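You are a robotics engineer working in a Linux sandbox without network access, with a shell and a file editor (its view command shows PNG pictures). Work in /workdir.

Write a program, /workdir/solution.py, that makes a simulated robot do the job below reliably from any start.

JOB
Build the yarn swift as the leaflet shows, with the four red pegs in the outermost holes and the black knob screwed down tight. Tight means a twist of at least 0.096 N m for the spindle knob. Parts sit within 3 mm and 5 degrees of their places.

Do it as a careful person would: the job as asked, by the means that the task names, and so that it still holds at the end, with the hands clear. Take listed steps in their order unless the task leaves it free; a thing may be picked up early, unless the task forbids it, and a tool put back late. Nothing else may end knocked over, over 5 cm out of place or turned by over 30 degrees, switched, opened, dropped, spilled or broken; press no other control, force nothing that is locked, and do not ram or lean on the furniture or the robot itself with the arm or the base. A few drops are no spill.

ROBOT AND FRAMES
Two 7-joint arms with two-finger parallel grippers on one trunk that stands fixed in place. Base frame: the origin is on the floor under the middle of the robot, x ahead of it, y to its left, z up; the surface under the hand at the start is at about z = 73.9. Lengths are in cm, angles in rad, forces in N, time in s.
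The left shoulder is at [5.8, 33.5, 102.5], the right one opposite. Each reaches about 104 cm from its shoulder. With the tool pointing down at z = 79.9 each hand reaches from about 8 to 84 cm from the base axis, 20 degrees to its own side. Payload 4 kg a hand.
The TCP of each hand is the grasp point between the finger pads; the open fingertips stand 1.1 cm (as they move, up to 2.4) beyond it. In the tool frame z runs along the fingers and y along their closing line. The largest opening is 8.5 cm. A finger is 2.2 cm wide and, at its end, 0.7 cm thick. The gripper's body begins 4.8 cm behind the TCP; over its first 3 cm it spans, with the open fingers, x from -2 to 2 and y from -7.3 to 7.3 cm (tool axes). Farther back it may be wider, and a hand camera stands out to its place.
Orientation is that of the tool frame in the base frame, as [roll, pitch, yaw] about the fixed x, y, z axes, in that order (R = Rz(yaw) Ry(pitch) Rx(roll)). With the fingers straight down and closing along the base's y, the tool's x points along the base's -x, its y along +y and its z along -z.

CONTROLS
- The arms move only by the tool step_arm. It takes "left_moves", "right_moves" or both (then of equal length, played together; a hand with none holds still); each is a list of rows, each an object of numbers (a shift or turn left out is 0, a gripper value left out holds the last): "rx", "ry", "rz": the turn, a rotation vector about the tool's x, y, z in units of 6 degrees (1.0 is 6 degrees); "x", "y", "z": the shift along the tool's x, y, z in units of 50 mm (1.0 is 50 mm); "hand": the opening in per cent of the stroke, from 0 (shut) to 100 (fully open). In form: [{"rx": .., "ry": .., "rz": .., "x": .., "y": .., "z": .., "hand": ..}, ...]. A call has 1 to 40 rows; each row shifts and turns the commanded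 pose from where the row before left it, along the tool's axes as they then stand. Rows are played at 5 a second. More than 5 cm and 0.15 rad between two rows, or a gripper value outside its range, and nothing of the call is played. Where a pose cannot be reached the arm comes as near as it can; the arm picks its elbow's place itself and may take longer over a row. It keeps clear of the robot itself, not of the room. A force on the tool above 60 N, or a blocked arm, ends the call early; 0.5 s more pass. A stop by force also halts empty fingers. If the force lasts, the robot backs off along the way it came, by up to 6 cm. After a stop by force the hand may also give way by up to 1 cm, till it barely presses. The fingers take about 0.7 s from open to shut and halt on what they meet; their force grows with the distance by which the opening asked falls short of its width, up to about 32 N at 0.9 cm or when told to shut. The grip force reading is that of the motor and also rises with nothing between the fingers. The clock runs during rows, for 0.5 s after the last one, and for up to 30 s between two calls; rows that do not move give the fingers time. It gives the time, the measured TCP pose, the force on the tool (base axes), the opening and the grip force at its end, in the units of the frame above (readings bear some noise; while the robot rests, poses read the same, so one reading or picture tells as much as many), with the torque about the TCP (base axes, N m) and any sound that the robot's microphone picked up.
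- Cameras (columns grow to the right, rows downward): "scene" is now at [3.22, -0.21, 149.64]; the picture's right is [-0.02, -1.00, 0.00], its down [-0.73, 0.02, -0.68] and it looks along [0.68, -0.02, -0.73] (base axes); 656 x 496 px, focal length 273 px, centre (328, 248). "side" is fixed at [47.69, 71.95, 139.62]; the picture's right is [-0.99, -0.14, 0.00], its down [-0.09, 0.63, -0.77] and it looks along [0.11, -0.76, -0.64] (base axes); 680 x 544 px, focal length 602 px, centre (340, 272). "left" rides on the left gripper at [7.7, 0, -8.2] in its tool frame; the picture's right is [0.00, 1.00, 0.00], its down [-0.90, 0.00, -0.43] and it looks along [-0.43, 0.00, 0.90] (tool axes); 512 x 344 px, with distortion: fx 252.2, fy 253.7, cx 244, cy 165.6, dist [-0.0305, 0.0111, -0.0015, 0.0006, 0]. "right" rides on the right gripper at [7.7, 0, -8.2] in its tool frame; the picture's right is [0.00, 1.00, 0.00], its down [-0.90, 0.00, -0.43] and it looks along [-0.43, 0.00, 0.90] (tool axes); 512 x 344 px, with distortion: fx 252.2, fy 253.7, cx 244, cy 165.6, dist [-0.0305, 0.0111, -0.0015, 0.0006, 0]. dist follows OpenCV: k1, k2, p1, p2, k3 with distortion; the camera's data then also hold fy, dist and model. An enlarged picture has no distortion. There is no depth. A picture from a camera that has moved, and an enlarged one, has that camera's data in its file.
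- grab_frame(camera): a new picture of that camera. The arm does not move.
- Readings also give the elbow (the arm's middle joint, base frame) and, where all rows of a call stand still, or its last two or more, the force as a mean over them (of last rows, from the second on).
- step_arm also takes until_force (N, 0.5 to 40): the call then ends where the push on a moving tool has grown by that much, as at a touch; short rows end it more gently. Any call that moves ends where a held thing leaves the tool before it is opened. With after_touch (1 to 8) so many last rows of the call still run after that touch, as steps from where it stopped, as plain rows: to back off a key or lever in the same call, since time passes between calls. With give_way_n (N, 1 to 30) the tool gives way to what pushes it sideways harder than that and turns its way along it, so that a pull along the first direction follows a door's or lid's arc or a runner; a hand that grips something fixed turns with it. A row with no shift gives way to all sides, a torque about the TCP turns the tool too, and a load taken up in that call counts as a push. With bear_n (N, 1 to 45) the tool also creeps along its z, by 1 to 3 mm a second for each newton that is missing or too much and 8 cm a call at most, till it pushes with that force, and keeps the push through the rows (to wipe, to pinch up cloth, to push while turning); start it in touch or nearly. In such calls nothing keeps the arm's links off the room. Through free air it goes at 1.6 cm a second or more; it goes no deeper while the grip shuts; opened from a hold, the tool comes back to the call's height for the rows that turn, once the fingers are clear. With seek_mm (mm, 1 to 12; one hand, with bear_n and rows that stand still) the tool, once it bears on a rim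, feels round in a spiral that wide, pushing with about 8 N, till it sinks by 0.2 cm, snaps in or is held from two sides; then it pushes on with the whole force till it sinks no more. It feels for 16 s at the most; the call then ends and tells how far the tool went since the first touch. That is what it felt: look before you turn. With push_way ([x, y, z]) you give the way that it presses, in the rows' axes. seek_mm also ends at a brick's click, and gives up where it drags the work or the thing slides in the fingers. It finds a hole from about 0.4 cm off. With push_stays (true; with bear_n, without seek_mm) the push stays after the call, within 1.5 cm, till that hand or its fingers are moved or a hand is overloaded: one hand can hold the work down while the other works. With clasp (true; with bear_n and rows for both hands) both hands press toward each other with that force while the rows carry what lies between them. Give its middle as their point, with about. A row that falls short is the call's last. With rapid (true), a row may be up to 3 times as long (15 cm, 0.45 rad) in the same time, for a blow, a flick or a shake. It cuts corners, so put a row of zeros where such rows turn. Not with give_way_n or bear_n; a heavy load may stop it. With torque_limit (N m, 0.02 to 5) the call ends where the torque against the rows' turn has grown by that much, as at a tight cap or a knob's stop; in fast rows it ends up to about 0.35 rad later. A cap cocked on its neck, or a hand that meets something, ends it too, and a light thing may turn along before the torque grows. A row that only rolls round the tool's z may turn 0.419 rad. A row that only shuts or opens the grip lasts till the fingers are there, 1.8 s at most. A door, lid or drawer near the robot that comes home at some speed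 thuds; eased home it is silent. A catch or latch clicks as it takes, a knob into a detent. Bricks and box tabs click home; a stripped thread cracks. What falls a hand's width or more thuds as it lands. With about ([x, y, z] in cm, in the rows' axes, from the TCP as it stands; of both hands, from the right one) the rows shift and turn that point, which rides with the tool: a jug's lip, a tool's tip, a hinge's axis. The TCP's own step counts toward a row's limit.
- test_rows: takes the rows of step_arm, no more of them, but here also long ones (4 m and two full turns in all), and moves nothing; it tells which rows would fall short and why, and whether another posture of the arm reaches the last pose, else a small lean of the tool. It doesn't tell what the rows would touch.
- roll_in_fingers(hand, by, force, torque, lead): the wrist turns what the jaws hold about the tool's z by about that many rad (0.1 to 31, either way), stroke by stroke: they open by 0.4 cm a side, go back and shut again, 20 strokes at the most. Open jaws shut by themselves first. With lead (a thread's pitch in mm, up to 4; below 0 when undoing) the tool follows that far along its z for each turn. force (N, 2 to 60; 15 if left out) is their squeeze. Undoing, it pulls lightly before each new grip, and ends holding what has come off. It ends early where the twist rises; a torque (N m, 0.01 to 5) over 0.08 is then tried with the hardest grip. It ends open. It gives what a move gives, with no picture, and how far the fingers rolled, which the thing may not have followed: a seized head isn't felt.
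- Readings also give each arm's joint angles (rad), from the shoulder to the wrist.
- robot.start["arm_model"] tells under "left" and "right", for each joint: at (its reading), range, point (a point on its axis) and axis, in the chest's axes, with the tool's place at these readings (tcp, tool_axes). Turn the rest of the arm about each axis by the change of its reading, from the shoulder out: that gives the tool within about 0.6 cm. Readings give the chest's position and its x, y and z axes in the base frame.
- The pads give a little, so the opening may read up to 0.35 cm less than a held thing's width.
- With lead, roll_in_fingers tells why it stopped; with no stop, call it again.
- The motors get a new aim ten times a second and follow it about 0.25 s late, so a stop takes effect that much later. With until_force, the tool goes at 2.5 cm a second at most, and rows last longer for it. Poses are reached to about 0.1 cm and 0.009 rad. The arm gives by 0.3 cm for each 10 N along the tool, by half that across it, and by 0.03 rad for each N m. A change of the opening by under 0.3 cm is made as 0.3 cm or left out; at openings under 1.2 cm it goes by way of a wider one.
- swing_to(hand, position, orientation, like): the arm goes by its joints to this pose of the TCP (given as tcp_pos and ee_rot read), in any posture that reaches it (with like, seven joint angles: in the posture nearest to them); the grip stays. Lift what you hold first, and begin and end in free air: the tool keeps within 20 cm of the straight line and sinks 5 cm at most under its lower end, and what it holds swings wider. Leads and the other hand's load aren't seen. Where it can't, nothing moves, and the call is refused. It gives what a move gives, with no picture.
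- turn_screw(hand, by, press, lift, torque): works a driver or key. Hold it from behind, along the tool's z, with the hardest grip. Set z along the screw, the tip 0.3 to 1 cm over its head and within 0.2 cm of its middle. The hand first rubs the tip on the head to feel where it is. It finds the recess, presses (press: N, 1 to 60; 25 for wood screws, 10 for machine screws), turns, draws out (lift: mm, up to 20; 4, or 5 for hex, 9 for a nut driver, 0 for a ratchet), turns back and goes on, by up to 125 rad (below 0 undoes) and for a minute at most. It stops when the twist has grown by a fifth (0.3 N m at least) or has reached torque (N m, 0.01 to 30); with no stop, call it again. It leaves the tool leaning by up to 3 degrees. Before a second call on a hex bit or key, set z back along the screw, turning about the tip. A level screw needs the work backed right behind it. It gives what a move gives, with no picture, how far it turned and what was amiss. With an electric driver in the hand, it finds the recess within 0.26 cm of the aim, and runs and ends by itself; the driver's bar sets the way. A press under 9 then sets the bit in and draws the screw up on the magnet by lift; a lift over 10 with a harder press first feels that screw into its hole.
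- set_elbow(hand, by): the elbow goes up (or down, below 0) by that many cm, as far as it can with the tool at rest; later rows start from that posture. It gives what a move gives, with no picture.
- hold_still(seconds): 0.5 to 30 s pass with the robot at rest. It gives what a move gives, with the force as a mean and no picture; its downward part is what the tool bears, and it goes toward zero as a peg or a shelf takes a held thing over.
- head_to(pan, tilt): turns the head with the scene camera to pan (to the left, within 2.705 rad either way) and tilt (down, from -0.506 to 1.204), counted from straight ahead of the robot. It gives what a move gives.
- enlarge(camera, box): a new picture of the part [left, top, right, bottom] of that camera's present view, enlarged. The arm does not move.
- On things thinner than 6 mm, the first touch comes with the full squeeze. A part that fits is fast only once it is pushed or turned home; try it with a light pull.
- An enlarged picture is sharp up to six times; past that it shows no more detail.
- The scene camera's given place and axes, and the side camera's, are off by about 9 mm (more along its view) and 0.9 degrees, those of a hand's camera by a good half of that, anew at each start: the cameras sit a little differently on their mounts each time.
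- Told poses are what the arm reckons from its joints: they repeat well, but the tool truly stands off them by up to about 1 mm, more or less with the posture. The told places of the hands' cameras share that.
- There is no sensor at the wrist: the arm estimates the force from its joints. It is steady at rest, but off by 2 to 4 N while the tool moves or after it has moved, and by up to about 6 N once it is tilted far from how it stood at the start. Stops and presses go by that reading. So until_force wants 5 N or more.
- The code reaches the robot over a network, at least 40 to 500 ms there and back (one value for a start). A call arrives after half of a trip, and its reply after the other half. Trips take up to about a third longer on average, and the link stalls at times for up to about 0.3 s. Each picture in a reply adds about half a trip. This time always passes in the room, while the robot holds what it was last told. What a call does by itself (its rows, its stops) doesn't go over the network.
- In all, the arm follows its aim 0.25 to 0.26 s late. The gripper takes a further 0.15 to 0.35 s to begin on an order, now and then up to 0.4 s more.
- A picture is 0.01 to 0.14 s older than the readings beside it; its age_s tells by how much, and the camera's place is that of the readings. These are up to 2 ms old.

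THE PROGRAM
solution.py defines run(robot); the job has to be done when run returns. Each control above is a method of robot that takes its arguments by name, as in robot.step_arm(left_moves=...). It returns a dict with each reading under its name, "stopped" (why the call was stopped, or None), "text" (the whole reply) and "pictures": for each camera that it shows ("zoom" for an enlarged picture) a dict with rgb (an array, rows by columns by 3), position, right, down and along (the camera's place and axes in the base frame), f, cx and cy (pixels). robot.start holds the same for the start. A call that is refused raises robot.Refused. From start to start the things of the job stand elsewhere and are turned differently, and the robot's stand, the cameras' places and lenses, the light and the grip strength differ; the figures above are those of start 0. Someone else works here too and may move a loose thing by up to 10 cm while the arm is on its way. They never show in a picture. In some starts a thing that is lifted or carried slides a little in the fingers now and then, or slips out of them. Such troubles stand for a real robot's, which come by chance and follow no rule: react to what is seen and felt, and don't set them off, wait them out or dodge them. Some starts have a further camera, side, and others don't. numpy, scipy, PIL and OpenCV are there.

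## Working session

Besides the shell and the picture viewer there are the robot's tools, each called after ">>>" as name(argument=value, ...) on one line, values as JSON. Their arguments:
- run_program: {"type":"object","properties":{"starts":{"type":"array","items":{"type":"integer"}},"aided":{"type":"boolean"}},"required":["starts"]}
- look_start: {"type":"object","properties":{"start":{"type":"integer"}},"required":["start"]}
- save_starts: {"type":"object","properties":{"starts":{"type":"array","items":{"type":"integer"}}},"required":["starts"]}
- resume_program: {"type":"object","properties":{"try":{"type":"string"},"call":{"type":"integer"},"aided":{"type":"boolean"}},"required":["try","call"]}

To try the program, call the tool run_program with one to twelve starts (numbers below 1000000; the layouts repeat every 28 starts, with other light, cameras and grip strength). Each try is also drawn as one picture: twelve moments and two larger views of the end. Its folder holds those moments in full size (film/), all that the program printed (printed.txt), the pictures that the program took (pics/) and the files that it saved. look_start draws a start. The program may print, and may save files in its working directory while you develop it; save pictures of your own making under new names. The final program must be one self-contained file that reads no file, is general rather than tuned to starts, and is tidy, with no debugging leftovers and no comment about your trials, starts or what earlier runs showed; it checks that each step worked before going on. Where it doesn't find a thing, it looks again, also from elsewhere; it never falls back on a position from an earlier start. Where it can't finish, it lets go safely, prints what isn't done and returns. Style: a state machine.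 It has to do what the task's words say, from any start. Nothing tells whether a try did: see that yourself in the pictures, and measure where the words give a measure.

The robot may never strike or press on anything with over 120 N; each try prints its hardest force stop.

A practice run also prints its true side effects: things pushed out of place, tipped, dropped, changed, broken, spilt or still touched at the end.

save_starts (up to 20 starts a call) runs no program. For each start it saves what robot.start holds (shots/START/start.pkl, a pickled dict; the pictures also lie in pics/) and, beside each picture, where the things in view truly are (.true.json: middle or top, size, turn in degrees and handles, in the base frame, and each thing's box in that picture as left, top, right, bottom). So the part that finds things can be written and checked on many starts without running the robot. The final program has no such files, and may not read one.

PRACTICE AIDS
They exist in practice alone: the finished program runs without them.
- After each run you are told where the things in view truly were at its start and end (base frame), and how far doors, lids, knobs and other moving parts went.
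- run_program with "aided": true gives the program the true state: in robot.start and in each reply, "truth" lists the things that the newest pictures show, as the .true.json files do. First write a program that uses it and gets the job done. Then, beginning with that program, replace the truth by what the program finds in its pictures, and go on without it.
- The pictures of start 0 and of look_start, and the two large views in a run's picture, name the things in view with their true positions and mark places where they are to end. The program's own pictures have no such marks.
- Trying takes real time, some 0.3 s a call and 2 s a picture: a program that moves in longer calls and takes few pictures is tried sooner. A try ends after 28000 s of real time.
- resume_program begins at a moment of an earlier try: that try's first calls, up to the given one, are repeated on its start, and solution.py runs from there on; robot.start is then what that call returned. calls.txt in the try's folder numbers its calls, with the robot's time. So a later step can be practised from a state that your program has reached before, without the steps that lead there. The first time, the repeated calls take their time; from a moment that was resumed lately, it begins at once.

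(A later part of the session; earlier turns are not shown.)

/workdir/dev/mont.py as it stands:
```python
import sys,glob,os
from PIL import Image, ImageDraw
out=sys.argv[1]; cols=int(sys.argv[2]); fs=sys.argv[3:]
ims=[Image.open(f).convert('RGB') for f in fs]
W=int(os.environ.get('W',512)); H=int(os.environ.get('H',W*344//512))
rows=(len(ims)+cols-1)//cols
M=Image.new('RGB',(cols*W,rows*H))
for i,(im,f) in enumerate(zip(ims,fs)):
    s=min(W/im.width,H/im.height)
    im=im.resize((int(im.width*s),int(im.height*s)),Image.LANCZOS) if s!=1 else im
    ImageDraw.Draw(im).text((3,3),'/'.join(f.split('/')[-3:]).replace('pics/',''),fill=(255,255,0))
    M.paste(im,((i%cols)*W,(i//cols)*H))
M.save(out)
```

View /workdir/dev/m.png

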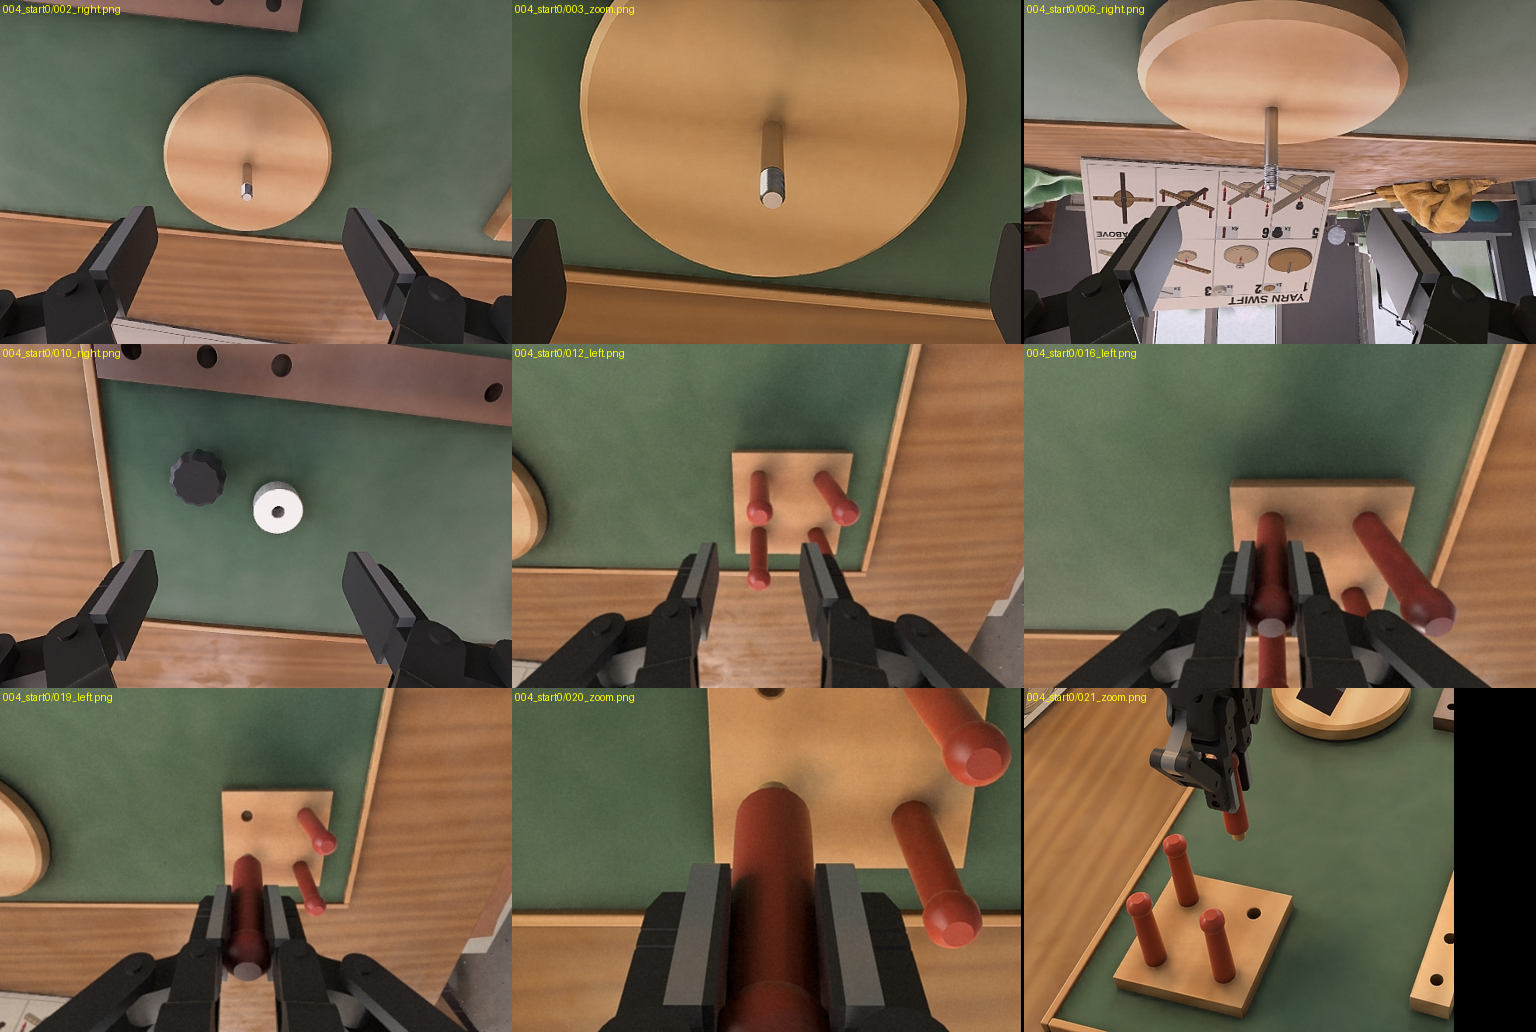

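```bash
cd /workdir; python3 - <<'EOF'
import pickle,numpy as np
for s in range(20):
    st=pickle.load(open(f'shots/{s}/start.pkl','rb'))
    print(s,np.round(st['left_joint angles'],2),np.round(st['right_joint angles'],2), st['left_ee_rot'], st['right_ee_rot'])
EOF
W=680 H=544 python3 dev/mont.py dev/m.png 2 shots/1/pics/000_side.png shots/12/pics/000_side.png runs/004_start0/film/03*.png runs/004_start0/film/11*.png
```

```text
0 [-0.3   0.49 -0.91  1.36  0.39  1.47  2.55] [-0.02  0.33 -0.65  1.48  0.2   1.4   2.5 ] [-3.141, 0.0, 3.141] [-3.141, 0.002, -3.141]
1 [-0.62  0.42  0.16  1.43 -0.06  1.31 -2.37] [-0.37  0.44 -0.91  1.39  0.34  1.48  2.62] [-3.142, 0.0, -3.142] [-3.142, 0.0, 3.141]
2 [-0.36  0.41  0.44  1.33 -0.17  1.44 -2.36] [-0.58  0.54 -1.22  1.49  0.5   1.46  2.5 ] [-3.141, 0.0, -3.141] [-3.141, 0.0, 3.141]
3 [-0.57  0.65 -1.38  1.46  0.64  1.54  2.36] [-0.12  0.55 -0.77  1.37  0.38  1.38  2.5 ] [-3.14, 0.002, -3.14] [-3.14, 0.0, -3.141]
4 [ 0.01  0.56 -0.63  1.33  0.32  1.35  2.51] [-0.34  0.31 -0.97  1.52  0.26  1.44  2.5 ] [-3.141, 0.0, 3.142] [3.14, 0.002, -3.142]
5 [-0.5   0.67 -1.33  1.47  0.65  1.5   2.33] [ 0.05  0.35 -0.63  1.38  0.2   1.48  2.47] [-3.142, 0.0, -3.142] [-3.141, 0.0, -3.141]
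6 [ 0.38  0.52  1.12  1.47 -0.47  1.44 -2.4 ] [ 0.84  0.39 -0.    1.25  0.    1.5   2.3 ] [3.142, 0.002, -3.14] [-3.142, 0.0, -3.142]
7 [-0.84  0.09 -0.    1.64  0.    1.4  -2.31] [-0.32  0.49 -0.87  1.48  0.38  1.35  2.56] [3.141, 0.0, 3.141] [3.14, 0.002, 3.142]
8 [-0.15  0.35 -0.52  1.42  0.18  1.42  2.77] [ 0.11  0.4  -0.61  1.44  0.23  1.38  2.42] [-3.141, 0.0, 3.141] [3.141, 0.0, -3.141]
9 [ 0.05  0.61  0.76  1.29 -0.4   1.4  -2.46] [ 0.04  0.45  0.76  1.31 -0.3   1.5  -2.45] [3.138, -0.002, 3.14] [3.141, 0.0, -3.141]
10 [-0.64  0.4   0.3   1.36 -0.12  1.39 -2.21] [-0.34  0.33 -0.99  1.54  0.28  1.42  2.47] [3.141, 0.0, 3.142] [-3.141, 0.0, -3.142]
11 [ 0.31  0.59  0.68  1.32 -0.37  1.35 -2.78] [-0.07  0.31 -0.69  1.49  0.2   1.41  2.52] [3.141, 0.002, -3.142] [3.142, 0.0, -3.14]
12 [ 0.63  0.48  1.29  1.59 -0.47  1.42 -2.44] [ 0.67  0.32 -0.12  1.53  0.04  1.29  2.35] [-3.141, 0.002, 3.141] [3.14, 0.0, 3.14]
13 [ 0.34  0.47  0.97  1.49 -0.39  1.38 -2.5 ] [ 0.19  0.48  0.94  1.26 -0.39  1.58 -2.45] [3.14, 0.002, -3.14] [-3.141, 0.0, -3.141]
14 [ 0.56  0.55  1.03  1.49 -0.48  1.37 -2.64] [ 0.58  0.28 -0.18  1.57  0.05  1.3   2.37] [3.142, 0.002, 3.142] [-3.14, 0.0, -3.142]
15 [ 0.08  0.2   0.52  1.49 -0.09  1.48 -2.7 ] [0.81 0.36 0.   1.35 0.   1.43 2.33] [3.14, -0.003, 3.142] [-3.141, 0.0, 3.141]
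16 [-0.22  0.39  0.57  1.34 -0.21  1.47 -2.37] [ 0.8   0.47 -0.1   1.43  0.05  1.25  2.23] [3.14, 0.002, -3.14] [-3.141, 0.0, -3.142]
17 [ 0.18  0.27  0.56  1.59 -0.15  1.32 -2.74] [ 0.77  0.35 -0.01  1.52  0.    1.26  2.36] [3.142, 0.0, -3.14] [3.141, 0.0, 3.141]
18 [ 0.27  0.22  0.62  1.6  -0.13  1.36 -2.78] [ 0.42  0.5  -0.34  1.4   0.17  1.26  2.38] [3.142, 0.0, 3.141] [-3.142, 0.0, 3.142]
19 [ 0.32  0.28  0.71  1.48 -0.18  1.45 -2.76] [ 0.65  0.28 -0.12  1.43  0.03  1.43  2.37] [-3.14, -0.002, 3.141] [3.141, 0.0, 3.142]
```

View /workdir/dev/m.png

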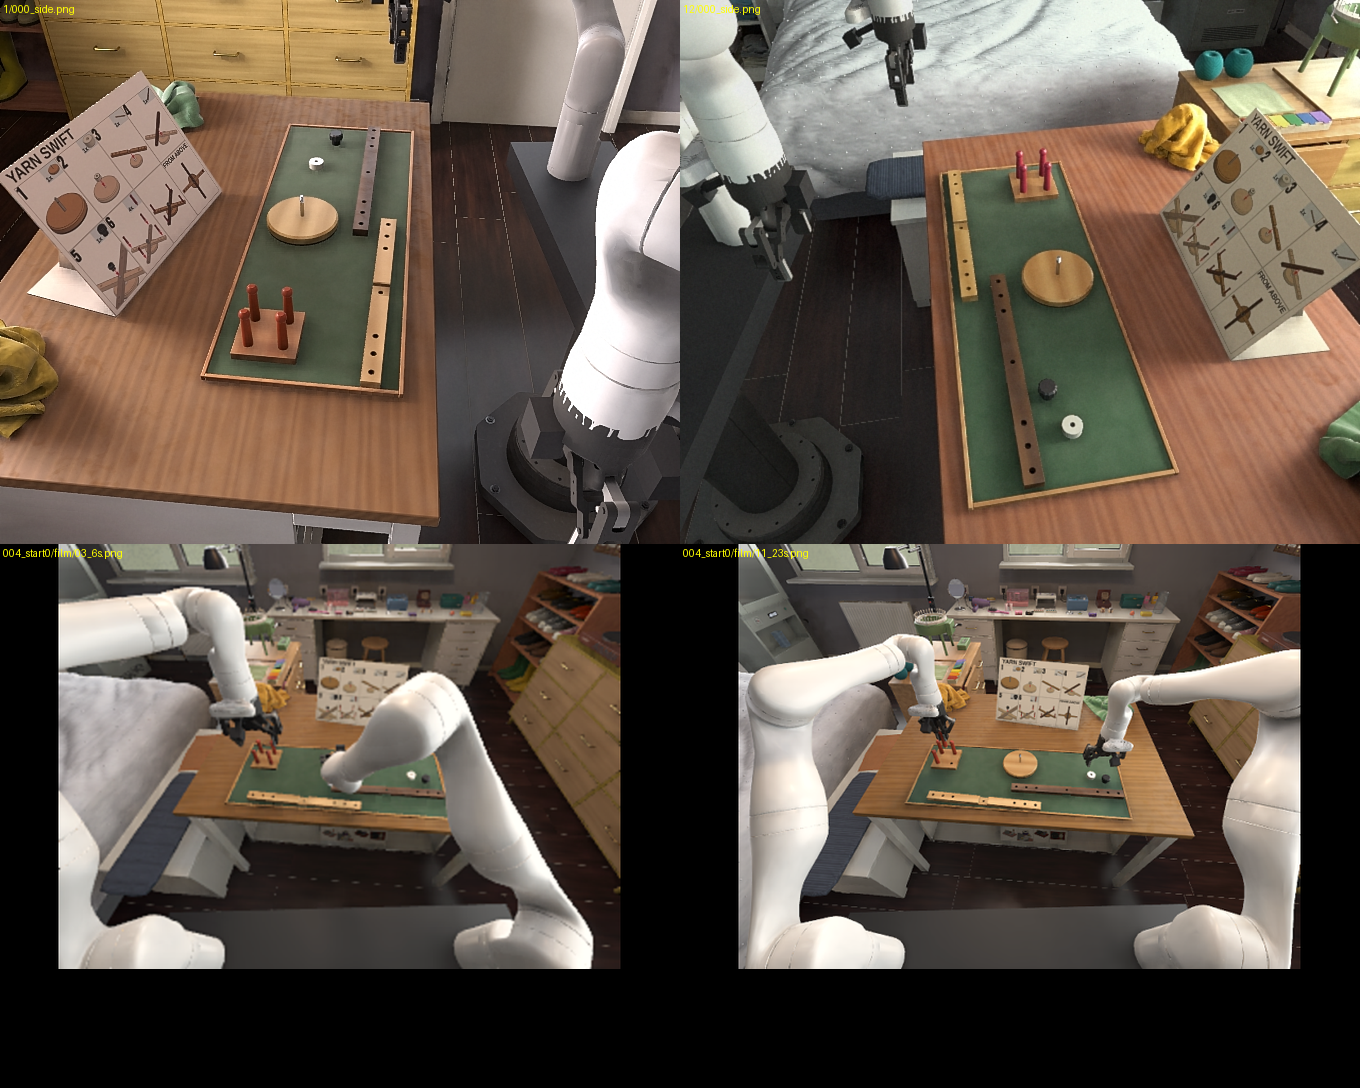

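```bash
cd /workdir; cat > dev/base.py <<'EOF'
import time
import numpy as np
import cv2
from scipy.spatial.transform import Rotation as Rot
np.set_printoptions(precision=2, suppress=True, linewidth=200)
D = np.radians

def down(yaw, lean=0.0):
    return (Rot.from_euler('z', yaw) * Rot.from_euler('y', np.pi - lean)).as_matrix()
def unit(a): return np.array([np.cos(a), np.sin(a), 0.0])
def near(a, ref, period=2*np.pi): return ref + (a - ref + period/2) % period - period/2

class Arm:
    def __init__(self, robot, side, st):
        self.robot, self.side = robot, side
        self.sh = np.array([6, 33.3 if side == 'left' else -33.3, 102.5])
        self.read(st)
        self.cp = self.p.copy()
        psi = np.arctan2(*(self.p - self.sh)[1::-1])
        h = np.arctan2(-self.R[0, 1], self.R[1, 1])
        self.h = near(h, psi + np.pi + (-1 if side == 'left' else 1) * self.q[6])
        self.lean = np.arcsin(self.R[:, 2] @ unit(self.h))
    def read(self, r):
        s = self.side
        self.last = r
        self.p = np.array(r[s + '_tcp_pos'], float)
        self.R = Rot.from_euler('xyz', r[s + '_ee_rot']).as_matrix()
        self.w = r[s + '_width']; self.F = np.array(r[s + '_wrist_force']); self.T = np.array(r[s + '_wrist_torque'])
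        self.q = r[s + '_joint angles']
    def rows(self, p, h, lean, width=None, step=3.0, turn=0.14, n=None):
        p = np.asarray(p, float)
        n = n or int(max(1, np.ceil(np.linalg.norm(p - self.cp) / step), np.ceil(np.hypot(h - self.h, lean - self.lean) / turn)))
        out = []
        dp = (p - self.cp) / n
        Rk = down(self.h, self.lean)
        for k in range(1, n + 1):
            Rn = down(self.h + (h - self.h) * k / n, self.lean + (lean - self.lean) * k / n)
            d = Rk.T @ dp / 5
            r = np.degrees(Rot.from_matrix(Rk.T @ Rn).as_rotvec()) / 6
            row = dict(x=d[0], y=d[1], z=d[2], rx=r[0], ry=r[1], rz=r[2])
            if width is not None: row['hand'] = float(np.clip(width / 8.5 * 100, 0, 100))
            out.append({a: float(b) for a, b in row.items()})
            Rk = Rn
        self.cp, self.h, self.lean = p.copy(), h, lean
        return out
    def play(self, rows, **kw):
        for i in range(0, len(rows), 40):
            r = self.robot.step_arm(**{self.side + '_moves': rows[i:i + 40]}, **kw)
            self.read(r)
            if r['stopped']:
                self.cp = self.p.copy()
                break
        return r
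    def say(self, r, tag):
        extra = [l for l in r['text'].split('\n') if not l.startswith(('left_', 'right_', 'chest', 'head', 'time_s', 'left joints', 'right joints'))]
        print(self.side[0], tag, 'got', self.p, 'rot(deg)', np.degrees(Rot.from_matrix(self.R @ down(self.h, self.lean).T).as_rotvec()), 'w', self.w, 'F', self.F, 'T', self.T, 'q7', self.q[6], 't', r['time_s'], r['stopped'] or '', extra or '')
    def go(self, p, h=None, lean=None, width=None, step=3.0, n=None, tail=0, **kw):
        h = self.h if h is None else h
        lean = self.lean if lean is None else lean
        r = self.play(self.rows(p, h, lean, width, step, n=n) + [{'x': 0.0}] * tail, **kw)
        self.say(r, 'go %s' % np.array(p, float))
        return r
    def z(self, z, **kw): return self.go([self.cp[0], self.cp[1], z], **kw)
    def grip(self, width, tail=0):
        r = self.play([{'hand': float(np.clip(width / 8.5 * 100, 0, 100))}] + [{'x': 0.0}] * tail)
        self.say(r, 'grip %s f %s' % (width, r[self.side + '_finger_force']))
        return r
    def still(self, s=1.0):
        r = self.robot.hold_still(seconds=s); self.read(r); self.say(r, 'still'); return r
    def pic(self, *names):
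        r = self.robot.grab_frame(camera=self.side)
        for n in names:
            for t in truth(r, n): print('   T', t['name'], t['centre'], t['yaw'], t['tilt'], t['foot_top_z'], {k:v for k,v in t.items() if k not in ('name','centre','yaw','tilt','foot_top_z','size')})
        return r

def truth(r, name):
    return [t for t in r.get('truth', []) if name in t['name']]
EOF
cat > dev/e2.py <<'EOF'
def run(robot):
    s = robot.start
    L = Arm(robot, 'left', s); R = Arm(robot, 'right', s)
    print(L.h, R.h)
    foot = np.array(truth(s, 'foot')[0]['centre'])
    col = np.array(truth(s, 'collar')[0]['centre'])
    pale = truth(s, 'pale')[0]; dark = truth(s, 'dark')[0]
    mat = 74.5
    L.go([45, 30, 100], D(180))
    R.go([col[0], col[1], 88], D(150), width=5)
    R.still(); R.still()
    R.pic('collar')
    R.z(mat + 2.55, step=2); R.still()
    R.grip(0)
    R.pic('collar')
    R.z(88)
    R.pic('collar')
    R.go([foot[0], foot[1], 86], D(200))
    R.z(84.6, step=1); R.still()
    R.pic('collar', 'foot')
    R.z(79.2, step=0.3, until_force=6)
    R.pic('collar', 'foot')
    R.z(78.5, step=0.1, until_force=6)
    R.pic('collar', 'foot')
    R.grip(5)
    R.z(90)
    R.pic('collar', 'foot')
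    R.go([50, -25, 95], D(180))
    # pale
    c = np.array(pale['centre']); a = near(D(pale['yaw']), D(90), np.pi)
    g = c + unit(a) * 3.2
    L.go([g[0], g[1], 86], a, width=5)
    L.pic('pale')
    L.z(mat + 2.6, step=2); L.still()
    L.grip(0)
    L.pic('pale')
    L.z(87)
    L.pic('pale')
    a2 = D(135)
    g = foot + unit(a2) * 3.2
    L.go([g[0], g[1], 87], a2)
    L.z(84.7, step=1); L.still()
    L.pic('pale', 'foot')
    L.z(80.2, step=0.3, until_force=6)
    L.pic('pale', 'foot', 'collar')
    L.grip(5)
    L.z(90)
    L.pic('pale', 'foot', 'collar')
EOF
cat dev/base.py dev/e2.py > solution.py
```

```text
(no output)
```

>>> run_program(starts=[0], aided=true)

```text
start 0: the program ran to its end; ended at 67 s after 41 calls; force stops 0; side effects: none; picture: runs/005_start0/film.png
truly, at the start (base frame, cm): swift foot middle [67.4, -1.4, 78.0], turned -96.0 degrees; bearing collar middle [60.8, -29.8, 75.3], turned -61.0 degrees; pale swift arm middle [50.0, 12.5, 75.4], turned 82.0 degrees; dark swift arm middle [53.6, -18.7, 75.4], turned -96.0 degrees; red swift peg middle [68.8, 33.0, 79.0], turned -96.0 degrees; red swift peg middle [74.5, 32.5, 79.0], turned -96.0 degrees; red swift peg middle [68.2, 27.3, 79.0], turned -96.0 degrees; red swift peg middle [73.9, 26.8, 79.0], turned -96.0 degrees; spindle knob middle [58.3, -34.7, 75.9], turned -104.0 degrees; green project tray middle [61.4, -0.8, 74.9], turned -96.0 degrees
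truly, at the end (base frame, cm): swift foot middle [67.4, -1.4, 78.0], turned -96.0 degrees; bearing collar middle [67.4, -1.4, 77.6], turned -12.0 degrees; pale swift arm middle [67.3, -1.4, 79.2], turned 135.0 degrees; dark swift arm middle [53.6, -18.7, 75.4], turned -96.0 degrees; red swift peg middle [68.8, 33.0, 79.0], turned -96.0 degrees; red swift peg middle [74.5, 32.5, 79.0], turned -96.0 degrees; red swift peg middle [68.2, 27.3, 79.0], turned -96.0 degrees; red swift peg middle [73.9, 26.8, 79.0], turned -96.0 degrees; spindle knob middle [58.3, -34.7, 75.9], turned -104.0 degrees; green project tray middle [61.4, -0.8, 74.9], turned -96.0 degrees; swift leaflet middle [103.2, -11.9, 87.0], turned -103.0 degrees
.31 15.56 85.94] rot(deg) [ 0.31  0.16 -0.43] w 5.05 F [-1.3 -0.3 -1.5] T [ 0.01 -0.16 -0.12] q7 0.976 t 49.7  
   T pale swift arm [50.0, 12.5, 75.4] 82.0 0 [74.5, 76.2] {}
l go [50.45 15.67 77.1 ] got [50.3  15.61 77.02] rot(deg) [ 0.33  0.28 -0.2 ] w 5.05 F [-2.7  1.2  0. ] T [-0.22 -0.39 -0.07] q7 0.897 t 51.5  
l still got [50.31 15.63 77.06] rot(deg) [ 0.31  0.16 -0.2 ] w 5.05 F [-2.8  1.1 -0.8] T [-0.18 -0.43 -0.07] q7 0.897 t 53.1  
l grip 0 f 31.5 got [50.33 15.61 77.28] rot(deg) [-0.07  0.33 -0.32] w 3.07 F [-3.2 -0.3  3.6] T [-0.32 -0.19 -0.17] q7 0.906 t 54.4  
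   T pale swift arm [49.9, 12.5, 75.4] 82.0 0 [74.5, 76.2] {}
l go [50.45 15.67 87.  ] got [50.36 15.67 87.04] rot(deg) [ 0.16  0.3  -0.2 ] w 3.07 F [-1.9  0.2 -1. ] T [ 0.03 -0.43 -0.02] q7 0.991 t 56.0  
   T pale swift arm [49.9, 12.5, 85.1] 82.0 0 [84.1, 86.0] {}
l go [65.14  0.86 87.  ] got [64.95  0.78 86.92] rot(deg) [-0.06  0.23 -0.26] w 3.07 F [-2.8  0.5 -1. ] T [-0.11 -0.33 -0.11] q7 0.194 t 58.5  
l go [65.14  0.86 84.7 ] got [64.96  0.82 84.55] rot(deg) [ 0.1   0.23 -0.21] w 3.07 F [-0.8  0.8 -2.5] T [-0.11 -0.07 -0.09] q7 0.188 t 59.7  
l still got [64.94  0.81 84.58] rot(deg) [ 0.02  0.31 -0.21] w 3.07 F [-0.8  1.  -2.7] T [-0.13 -0.09 -0.07] q7 0.19 t 61.3  
   T pale swift arm [67.2, -1.4, 82.6] 135.0 0 [81.7, 83.6] {}
   T swift foot [67.4, -1.4, 78.0] -96.0 0 [74.5, 81.5] {}
l go [65.14  0.86 80.2 ] got [65.08  0.78 82.94] rot(deg) [ 0.02  0.15 -0.21] w 3.07 F [-1.8  1.4 -0.7] T [-0.23 -0.21 -0.1 ] q7 0.187 t 63.8 stopped in row 8 (left hand): the force on the tool changed by as much as was asked; the commanded pose now lies on the row's line, as far along as the tool got ["stopped in row 8 (left hand): the force on the tool changed by as much as was asked; the commanded pose now lies on the row's line, as far along as the tool got"]
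   T pale swift arm [67.3, -1.5, 81.1] 135.0 0 [80.2, 81.9] {}
   T swift foot [67.4, -1.4, 78.0] -96.0 0 [74.5, 81.5] {}
   T bearing collar [67.4, -1.3, 77.6] -12.0 0 [76.8, 78.3] {}
l grip 5 f 0.1 got [64.99  0.8  82.95] rot(deg) [ 0.02  0.15 -0.21] w 4.99 F [-2.   1.2 -0.7] T [-0.23 -0.1  -0.06] q7 0.187 t 65.2  
l go [65.08  0.78 90.  ] got [64.99  0.76 89.96] rot(deg) [ 0.02  0.15 -0.21] w 4.99 F [-2.2  1.7  0.1] T [-0.18 -0.37 -0.1 ] q7 0.206 t 66.5  
   T pale swift arm [67.3, -1.4, 79.2] 135.0 0 [78.3, 80.1] {}
   T swift foot [67.4, -1.4, 78.0] -96.0 0 [74.5, 81.5] {}
   T bearing collar [67.4, -1.4, 77.6] -12.0 0 [76.8, 78.3] {}
```

```bash
cd /workdir; head -n 32 runs/005_start0/printed.txt | cut -c1-260; python3 dev/mont.py dev/m.png 3 $(ls runs/005_start0/pics/*.png | grep -v 000_)
```

```text
-0.0005926535897931018 6.283776775462851
l go [ 45.  30. 100.] got [ 44.95  29.93 100.06] rot(deg) [0.09 0.23 0.11] w 8.53 F [-1.8  0.7  0.1] T [ 0.01 -0.31 -0.04] q7 -0.14 t 5.2  
r go [ 60.8 -29.8  88. ] got [ 60.77 -29.8   88.07] rot(deg) [ 0.21 -0.05 -0.02] w 5.05 F [ 0.5 -0.6  1.1] T [-0.14  0.1   0.05] q7 -0.433 t 11.4  
r still got [ 60.78 -29.8   88.09] rot(deg) [ 0.21 -0.05 -0.02] w 5.05 F [ 0.4 -0.9  1.3] T [ 0.17 -0.1   0.07] q7 -0.433 t 13.0  
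r still got [ 60.78 -29.8   88.08] rot(deg) [ 0.21 -0.05 -0.02] w 5.05 F [ 0.3 -0.9  1.5] T [ 0.17 -0.1   0.08] q7 -0.433 t 14.7  
   T bearing collar [60.8, -29.8, 75.3] -61.0 0 [74.5, 76.0] {}
r go [ 60.8  -29.8   77.05] got [ 60.68 -29.84  77.14] rot(deg) [ 0.26  0.05 -0.02] w 5.05 F [ 0.3 -1.   0.3] T [ 0.21  0.09 -0.01] q7 -0.401 t 16.7  
r still got [ 60.69 -29.82  77.18] rot(deg) [ 0.21 -0.05 -0.02] w 5.05 F [ 0.1 -0.9  0.2] T [ 0.2   0.07 -0.02] q7 -0.401 t 18.3  
r grip 0 f 32.0 got [ 60.68 -29.82  77.19] rot(deg) [ 0.21 -0.05 -0.02] w 3.16 F [ 0.1 -1.   0.3] T [ 0.2   0.08 -0.02] q7 -0.401 t 19.8  
   T bearing collar [60.8, -29.8, 75.3] -62.0 0 [74.5, 76.0] {}
r go [ 60.8 -29.8  88. ] got [ 60.68 -29.8   88.14] rot(deg) [ 0.21 -0.05 -0.02] w 3.16 F [-0.2 -0.2  0.7] T [-0.02 -0.22  0.01] q7 -0.436 t 21.4  
   T bearing collar [60.8, -29.8, 86.2] -62.0 0 [85.5, 87.0] {}
r go [67.4 -1.4 86. ] got [67.36 -1.42 86.12] rot(deg) [ 0.03  0.19 -0.06] w 3.16 F [-0.1 -1.7  0.8] T [ 0.25 -0.27 -0.06] q7 -0.103 t 24.2  
r go [67.4 -1.4 84.6] got [67.37 -1.41 84.71] rot(deg) [ 0.15  0.18 -0.18] w 3.16 F [ 0.8 -0.6  2. ] T [0.03 0.09 0.19] q7 -0.103 t 25.2  
r still got [67.37 -1.4  84.72] rot(deg) [ 0.15  0.18 -0.18] w 3.16 F [ 0.6 -0.7  2. ] T [0.05 0.06 0.19] q7 -0.103 t 26.9  
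   T bearing collar [67.5, -1.3, 82.8] -12.0 0 [82.0, 83.6] {}
   T swift foot [67.4, -1.4, 78.0] -96.0 0 [74.5, 81.5] {}
r go [67.4 -1.4 79.2] got [67.36 -1.39 84.2 ] rot(deg) [ 0.25 -0.09 -0.18] w 3.16 F [-0.2 -1.6  2.3] T [ 0.06 -0.07  0.24] q7 -0.103 t 28.8 stopped in row 5 (right hand): the force on the tool changed by as much as was asked; the commanded pose now lies on the
   T bearing collar [67.5, -1.3, 82.3] -12.0 0 [81.5, 83.1] {}
   T swift foot [67.4, -1.4, 78.0] -96.0 0 [74.5, 81.5] {}
r go [67.36 -1.39 78.5 ] got [67.3  -1.44 79.47] rot(deg) [ 0.07  0.08 -0.18] w 3.16 F [0.7 0.4 1.6] T [-0.08 -0.05  0.14] q7 -0.101 t 40.7 stopped in row 12 (right hand): the force on the tool changed by as much as was asked; the commanded pose now lies on th
   T bearing collar [67.4, -1.3, 77.6] -12.0 0 [76.8, 78.3] {}
   T swift foot [67.4, -1.4, 78.0] -96.0 0 [74.5, 81.5] {}
r grip 5 f 0.1 got [67.31 -1.44 79.47] rot(deg) [ 0.07  0.08 -0.18] w 5.05 F [0.9 0.5 1.5] T [-0.08 -0.04  0.15] q7 -0.101 t 42.1  
r go [67.3  -1.44 90.  ] got [67.35 -1.51 89.95] rot(deg) [ 0.09  0.03 -0.18] w 5.05 F [-0.6 -0.9 -0.6] T [ 0.08 -0.24  0.1 ] q7 -0.108 t 43.5  
   T bearing collar [67.4, -1.3, 77.6] -12.0 0 [76.8, 78.3] {}
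   T swift foot [67.4, -1.4, 78.0] -96.0 0 [74.5, 81.5] {}
r go [ 50. -25.  95.] got [ 50.   -24.94  95.1 ] rot(deg) [ 0.21  0.17 -0.23] w 5.05 F [ 1.5 -0.1 -0.2] T [-0.05  0.21 -0.04] q7 -0.117 t 46.4  
l go [50.45 15.67 86.  ] got [50.31 15.56 85.94] rot(deg) [ 0.31  0.16 -0.43] w 5.05 F [-1.3 -0.3 -1.5] T [ 0.01 -0.16 -0.12] q7 0.976 t 49.7  
   T pale swift arm [50.0, 12.5, 75.4] 82.0 0 [74.5, 76.2] {}
l go [50.45 15.67 77.1 ] got [50.3  15.61 77.02] rot(deg) [ 0.33  0.28 -0.2 ] w 5.05 F [-2.7  1.2  0. ] T [-0.22 -0.39 -0.07] q7 0.897 t 51.5  
l still got [50.31 15.63 77.06] rot(deg) [ 0.31  0.16 -0.2 ] w 5.05 F [-2.8  1.1 -0.8] T [-0.18 -0.43 -0.07] q7 0.897 t 53.1  
```

View /workdir/dev/m.png

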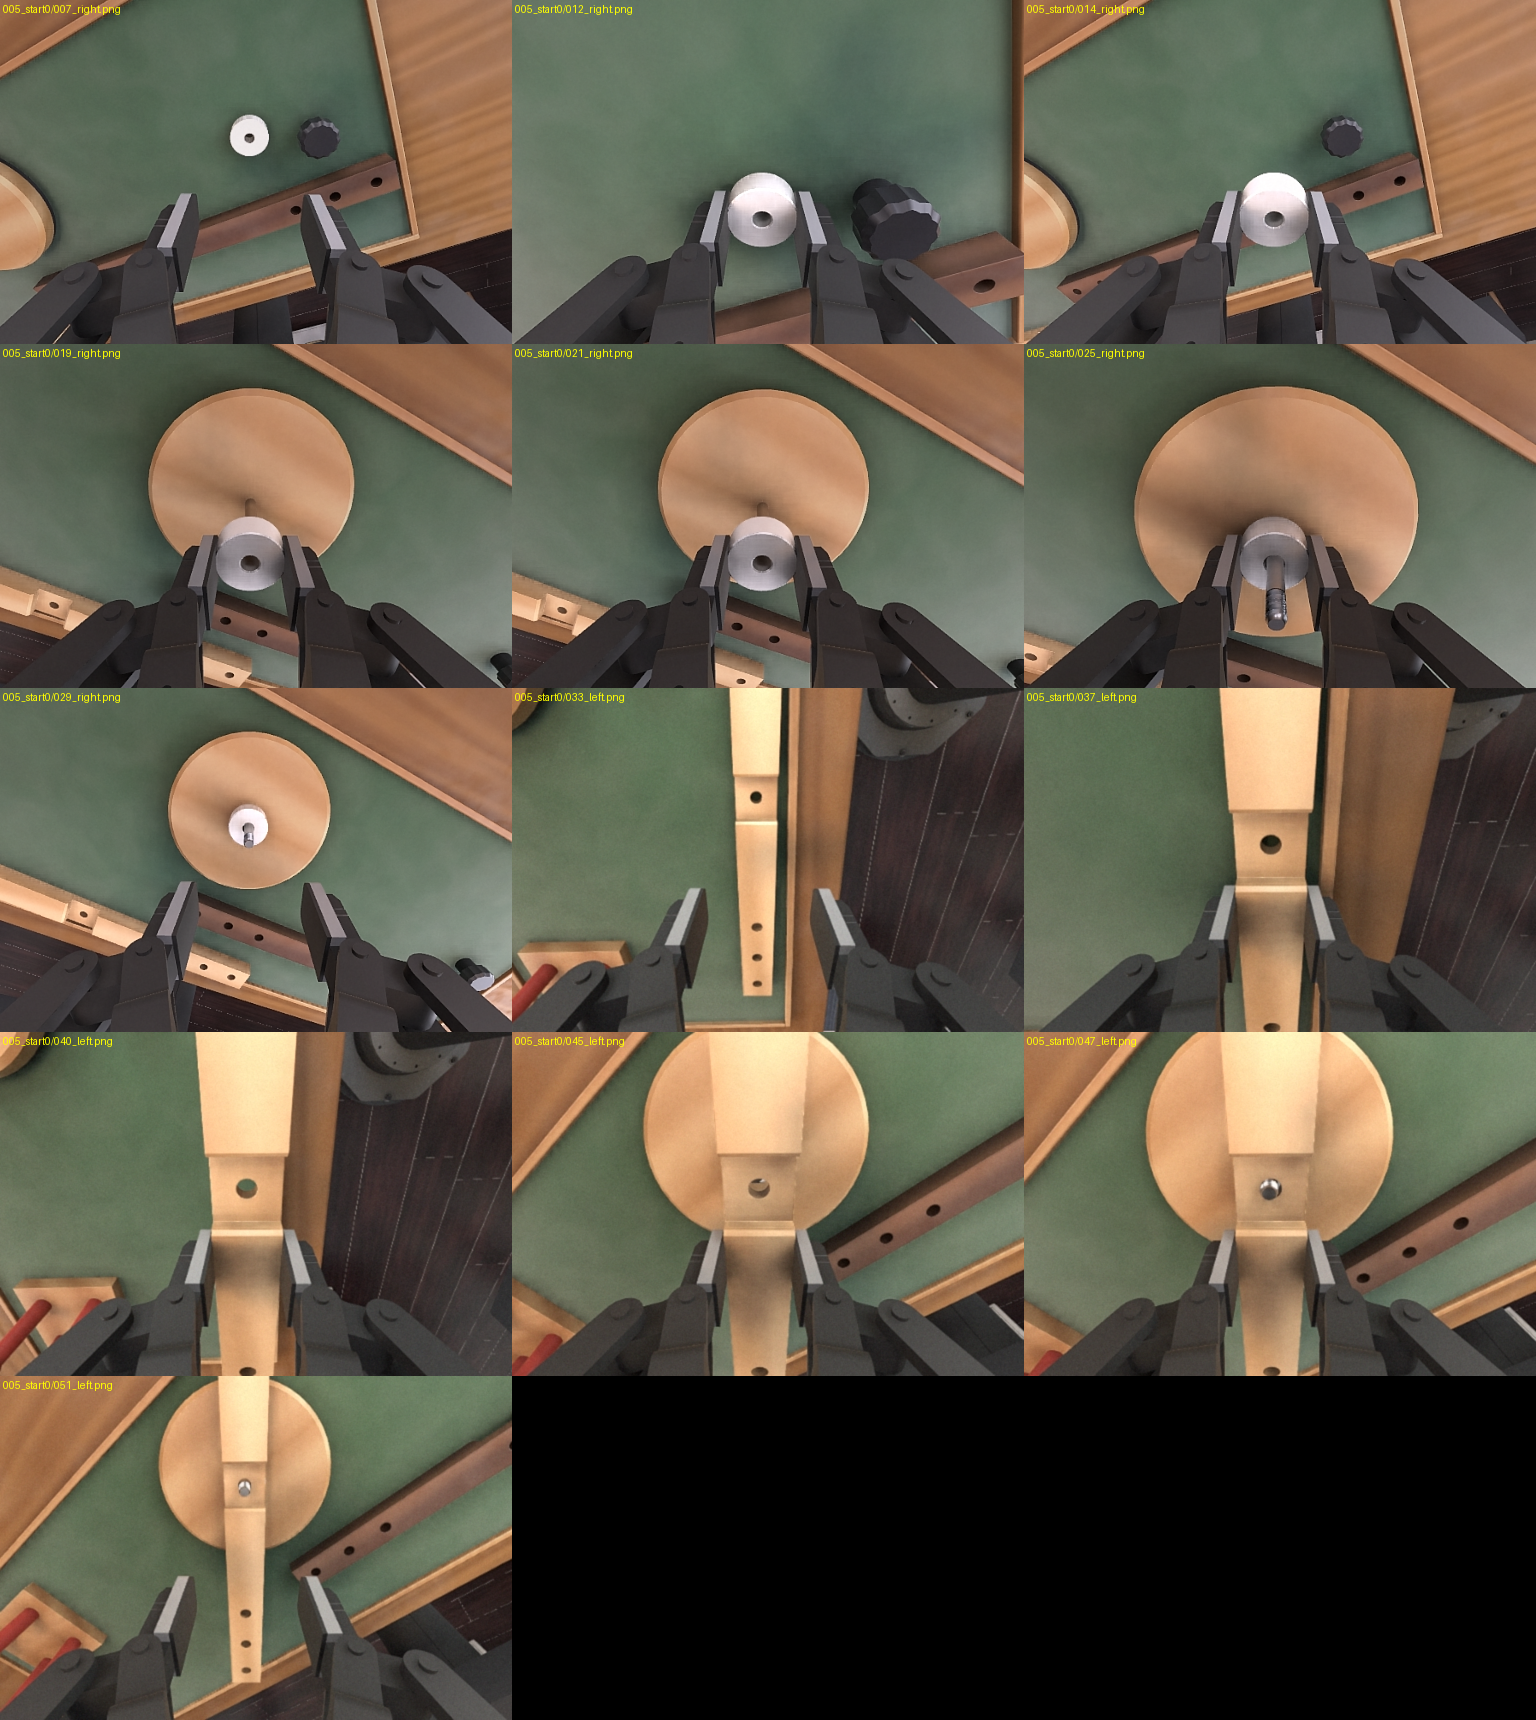

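```bash
cd /workdir; cat > dev/e3.py <<'EOF'
def run(robot):
    s = robot.start
    s = robot.hold_still(seconds=0.5)
    L = Arm(robot, 'left', s); R = Arm(robot, 'right', s)
    foot = np.array([67.4, -1.4, 78]); mat = 74.5
    L.go([55, 30, 98], D(180))
    c = np.array([53.6, -18.7, 0]); a = D(84)
    # camera is behind the TCP along the heading: hole at -heading
    g = c + unit(a) * 3.3
    R.go([g[0], g[1], 86], a, width=5)
    R.z(mat + 2.6, step=2)
    R.grip(0)
    R.z(87)
    R.pic('dark')
    a2 = D(225)
    g = foot + unit(a2) * 3.3
    R.go([g[0]-6, g[1]-6, 88], D(150))
    R.go([g[0], g[1], 87], a2)
    R.z(84.7, step=1)
    R.pic('dark', 'foot')
    R.z(80.2, step=0.3, until_force=8)
    R.pic('dark', 'pale', 'foot')
    if R.p[2] > 81.3:
        R.z(80.2, step=0.3, until_force=10)
        R.pic('dark', 'pale', 'foot')
    R.grip(5)
    R.z(90)
    R.pic('dark', 'pale', 'foot', 'collar')
    robot.enlarge(camera='side', box=[220,220,340,320])
    k = np.array([58.3, -34.7, 0])
    R.go([k[0], k[1], 88], D(180))
    R.z(mat + 3.7, step=2)
    R.grip(0)
    R.pic('knob')
    R.z(88)
    R.go([foot[0], foot[1], 88], D(200))
    R.z(85.7, step=1)
    R.pic('knob')
    R.z(82, step=0.2, until_force=6)
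    R.pic('knob')
    robot.enlarge(camera='side', box=[220,220,340,320])
    for i in range(3):
        r = robot.roll_in_fingers(hand='right', by=31, force=15, torque=0.15, lead=1.25); R.read(r); R.say(r, 'roll')
        R.pic('knob', 'foot', 'dark', 'pale')
        if 'twist' in r['text'] or r['stopped']: break
    robot.enlarge(camera='side', box=[220,220,340,320])
EOF
cat dev/base.py dev/e3.py > solution.py
```

```text
(no output)
```

>>> resume_program(try="runs/005_start0", call=41, aided=true)

```text
start 0: the program ran to its end; ended at 306 s after 37 calls; force stops 0; side effects: none; picture: runs/006_start0/film.png
truly, at the start (base frame, cm): swift foot middle [67.4, -1.4, 78.0], turned -96.0 degrees; bearing collar middle [60.8, -29.8, 75.3], turned -61.0 degrees; pale swift arm middle [50.0, 12.5, 75.4], turned 82.0 degrees; dark swift arm middle [53.6, -18.7, 75.4], turned -96.0 degrees; red swift peg middle [68.8, 33.0, 79.0], turned -96.0 degrees; red swift peg middle [74.5, 32.5, 79.0], turned -96.0 degrees; red swift peg middle [68.2, 27.3, 79.0], turned -96.0 degrees; red swift peg middle [73.9, 26.8, 79.0], turned -96.0 degrees; spindle knob middle [58.3, -34.7, 75.9], turned -104.0 degrees; green project tray middle [61.4, -0.8, 74.9], turned -96.0 degrees
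truly, at the end (base frame, cm): swift foot middle [67.4, -1.4, 78.0], turned -104.0 degrees; bearing collar middle [67.4, -1.4, 77.6], turned -21.0 degrees; pale swift arm middle [67.4, -1.4, 79.2], turned 130.0 degrees; dark swift arm middle [67.4, -1.4, 79.2], turned 40.0 degrees; red swift peg middle [68.8, 33.1, 79.0], turned -96.0 degrees; red swift peg middle [74.5, 32.5, 79.0], turned -96.0 degrees; red swift peg middle [68.2, 27.3, 79.0], turned -96.0 degrees; red swift peg middle [73.9, 26.8, 79.0], turned -96.0 degrees; spindle knob middle [67.4, -1.4, 81.6], turned 138.0 degrees; green project tray middle [61.4, -0.8, 74.9], turned -96.0 degrees; swift leaflet middle [103.2, -11.9, 87.0], turned -103.0 degrees
 1.1] T [0.02 0.02 0.13] q7 0.089 t 99.9  
   T spindle knob [58.3, -34.6, 75.9] -105.0 0 [74.5, 77.4] {}
r go [ 58.3 -34.7  88. ] got [ 58.24 -34.7   87.93] rot(deg) [-0.03  0.11  0.  ] w 3.04 F [ 0.5 -0.6  0.7] T [0.05 0.07 0.13] q7 0.079 t 101.5  
r go [67.4 -1.4 88. ] got [67.4  -1.4  87.92] rot(deg) [-0.16  0.18 -0.  ] w 3.04 F [-0.4 -0.9 -0.2] T [ 0.22 -0.08  0.1 ] q7 -0.122 t 104.6  
r go [67.4 -1.4 85.7] got [67.41 -1.33 85.67] rot(deg) [ 0.07  0.09 -0.  ] w 3.04 F [ 0.5 -0.5  0.5] T [-0.01 -0.06  0.15] q7 -0.122 t 105.8  
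   T spindle knob [67.4, -1.3, 83.5] -85.0 0 [82.1, 85.0] {}
r go [67.4 -1.4 82. ] got [67.45 -1.43 84.57] rot(deg) [ 0.    0.06 -0.  ] w 3.04 F [ 0.3 -0.4  0.4] T [ 0.12 -0.14  0.06] q7 -0.122 t 108.6 stopped in row 10 (right hand): the force on the tool changed by as much as was asked; the commanded pose now lies on the row's line, as far along as the tool got ["stopped in row 10 (right hand): the force on the tool changed by as much as was asked; the commanded pose now lies on the row's line, as far along as the tool got"]
   T spindle knob [67.4, -1.4, 82.4] -85.0 0 [81.0, 83.8] {}
r roll got [67.32 -1.45 84.31] rot(deg) [  -1.07   -0.09 -160.31] w 4.53 F [-0.1 -0.4  0.2] T [-0.18 -0.11  0.08] q7 -2.793 t 173.6  ['fingers rolled: 15.359', 'strokes: 6']
   T spindle knob [67.4, -1.4, 82.1] 115.0 0 [80.7, 83.5] {}
   T swift foot [67.4, -1.4, 78.0] -96.0 0 [74.5, 81.5] {}
   T dark swift arm [67.4, -1.4, 79.2] 45.0 0 [78.3, 80.0] {}
   T pale swift arm [67.3, -1.4, 79.2] 135.0 0 [78.3, 80.0] {}
r roll got [67.45 -1.42 84.21] rot(deg) [  -0.14   -0.89 -160.03] w 4.53 F [ 1.2 -0.8 -0.4] T [-0.03 -0.02  0.06] q7 -2.791 t 235.7  ['fingers rolled: 12.566', 'strokes: 5']
   T spindle knob [67.4, -1.4, 81.9] 116.0 0 [80.4, 83.3] {}
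   T swift foot [67.4, -1.4, 78.0] -96.0 0 [74.5, 81.5] {}
   T dark swift arm [67.4, -1.4, 79.2] 45.0 0 [78.3, 80.0] {}
   T pale swift arm [67.3, -1.4, 79.2] 135.0 0 [78.3, 80.0] {}
r roll got [67.41 -1.35 84.04] rot(deg) [ -0.18  -0.85 -77.01] w 4.53 F [-0.3  0.5  0.2] T [-0.14 -0.28  0.12] q7 -1.417 t 305.7 the twist at the wrist rose to the torque asked for ['fingers rolled: 11.903', 'strokes: 6', 'stopped: the twist at the wrist rose to the torque asked for']
   T spindle knob [67.4, -1.4, 81.6] 138.0 0 [80.2, 83.1] {}
   T swift foot [67.4, -1.4, 78.0] -104.0 0 [74.5, 81.5] {}
   T dark swift arm [67.4, -1.4, 79.2] 40.0 0 [78.3, 80.0] {}
   T pale swift arm [67.4, -1.4, 79.2] 130.0 0 [78.3, 80.0] {}
```

```bash
cd /workdir; head -n 26 runs/006_start0/printed.txt | cut -c1-200; tail -n 22 runs/006_start0/calls.txt; python3 dev/mont.py dev/m.png 3 $(ls runs/006_start0/pics/*.png | tail -n 15 | sed -n '3,6p;8,12p;15p')
```

```text
l go [55. 30. 98.] got [54.94 29.97 98.13] rot(deg) [-0.21  0.17  0.  ] w 4.99 F [-2.8  0.8 -0.6] T [-0.11 -0.49  0.05] q7 -0.106 t 70.7  
r go [ 53.94 -15.42  86.  ] got [ 53.96 -15.42  85.98] rot(deg) [ 0.14  0.19 -0.31] w 5.05 F [ 0.  -0.2  1.6] T [ 0.05 -0.2   0.02] q7 -1.705 t 73.8  
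r go [ 53.94 -15.42  77.1 ] got [ 53.89 -15.41  77.08] rot(deg) [ 0.14  0.19 -0.08] w 5.05 F [0.5 0.  0.6] T [0.02 0.   0.3 ] q7 -1.637 t 75.4  
r grip 0 f 31.7 got [ 53.89 -15.4   77.13] rot(deg) [ 0.12  0.08 -0.08] w 3.04 F [0.2 0.1 0.8] T [-0.03 -0.08  0.28] q7 -1.637 t 77.4  
r go [ 53.94 -15.42  87.  ] got [ 53.87 -15.43  86.98] rot(deg) [ 0.19  0.19 -0.08] w 3.04 F [ 1.3 -0.8 -1.8] T [0.19 0.01 0.14] q7 -1.707 t 78.8  
   T dark swift arm [53.5, -18.7, 85.2] -96.0 0 [84.3, 86.1] {}
r go [59.07 -9.73 88.  ] got [59.04 -9.71 88.01] rot(deg) [ 0.09  0.08 -0.2 ] w 3.04 F [ 0.3  0.3 -1.8] T [ 0.01 -0.12  0.08] q7 -0.822 t 81.5  
r go [65.07 -3.73 87.  ] got [65.07 -3.72 87.01] rot(deg) [-0.02  0.15 -0.31] w 3.04 F [ 0.6 -0.9  0.2] T [0.01 0.   0.1 ] q7 0.29 t 84.3  
r go [65.07 -3.73 84.7 ] got [65.09 -3.76 84.7 ] rot(deg) [-0.02  0.15  0.09] w 3.04 F [ 0.8 -0.6  0.3] T [0.08 0.02 0.23] q7 0.295 t 85.5  
   T dark swift arm [67.4, -1.3, 83.0] 45.0 0 [82.1, 83.8] {}
   T swift foot [67.4, -1.4, 78.0] -96.0 0 [74.5, 81.5] {}
r go [65.07 -3.73 80.2 ] got [65.04 -3.72 81.92] rot(deg) [ 0.11 -0.14  0.09] w 3.04 F [-0.5 -2.1  1.7] T [ 0.2  -0.1   0.13] q7 0.293 t 88.9 stopped in row 13 (right hand): the force on the tool chan
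   T dark swift arm [67.4, -1.3, 80.2] 45.0 0 [79.2, 81.2] {}
   T pale swift arm [67.3, -1.4, 79.2] 135.0 0 [78.3, 80.0] {}
   T swift foot [67.4, -1.4, 78.0] -96.0 0 [74.5, 81.5] {}
r go [65.04 -3.72 80.2 ] got [65.02 -3.74 81.89] rot(deg) [ 0.34 -0.47  0.21] w 3.04 F [-1.  -2.3  1.1] T [ 0.26 -0.07  0.15] q7 0.293 t 90.5 stopped in row 4 (right hand): the force on the tool chang
   T dark swift arm [67.4, -1.3, 80.2] 45.0 1 [79.0, 81.4] {}
   T pale swift arm [67.3, -1.4, 79.2] 135.0 0 [78.3, 80.0] {}
   T swift foot [67.4, -1.4, 78.0] -96.0 0 [74.5, 81.5] {}
r grip 5 f 0.1 got [65.02 -3.74 81.88] rot(deg) [0.31 0.07 0.2 ] w 4.99 F [-0.2 -1.4  0.9] T [ 0.17 -0.19 -0.02] q7 0.297 t 92.0  
r go [65.02 -3.74 90.  ] got [64.97 -3.72 89.92] rot(deg) [ 0.39 -0.02  0.21] w 4.99 F [ 0.6  0.2 -0.3] T [-0.05 -0.02  0.11] q7 0.3 t 93.2  
   T dark swift arm [67.3, -1.4, 79.2] 45.0 0 [78.3, 80.0] {}
   T pale swift arm [67.3, -1.4, 79.2] 135.0 0 [78.3, 80.0] {}
   T swift foot [67.4, -1.4, 78.0] -96.0 0 [74.5, 81.5] {}
   T bearing collar [67.4, -1.4, 77.6] -12.0 0 [76.8, 78.3] {}
r go [ 58.3 -34.7  88. ] got [ 58.29 -34.69  87.9 ] rot(deg) [ 0.21 -0.11 -0.12] w 4.99 F [-0.2  0.6 -0.2] T [-0.19  0.01  0.08] q7 0.082 t 96.5  
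57 92.0 s step_arm
58 93.2 s step_arm
59 93.4 s grab_frame
60 93.6 s enlarge
61 96.5 s step_arm
62 98.2 s step_arm
63 99.9 s step_arm
64 100.0 s grab_frame
65 101.5 s step_arm
66 104.6 s step_arm
67 105.8 s step_arm
68 106.0 s grab_frame
69 108.6 s step_arm
70 108.7 s grab_frame
71 108.9 s enlarge
72 173.6 s roll_in_fingers
73 173.7 s grab_frame
74 235.7 s roll_in_fingers
75 235.8 s grab_frame
76 305.7 s roll_in_fingers
77 305.8 s grab_frame
78 306.1 s enlarge
```

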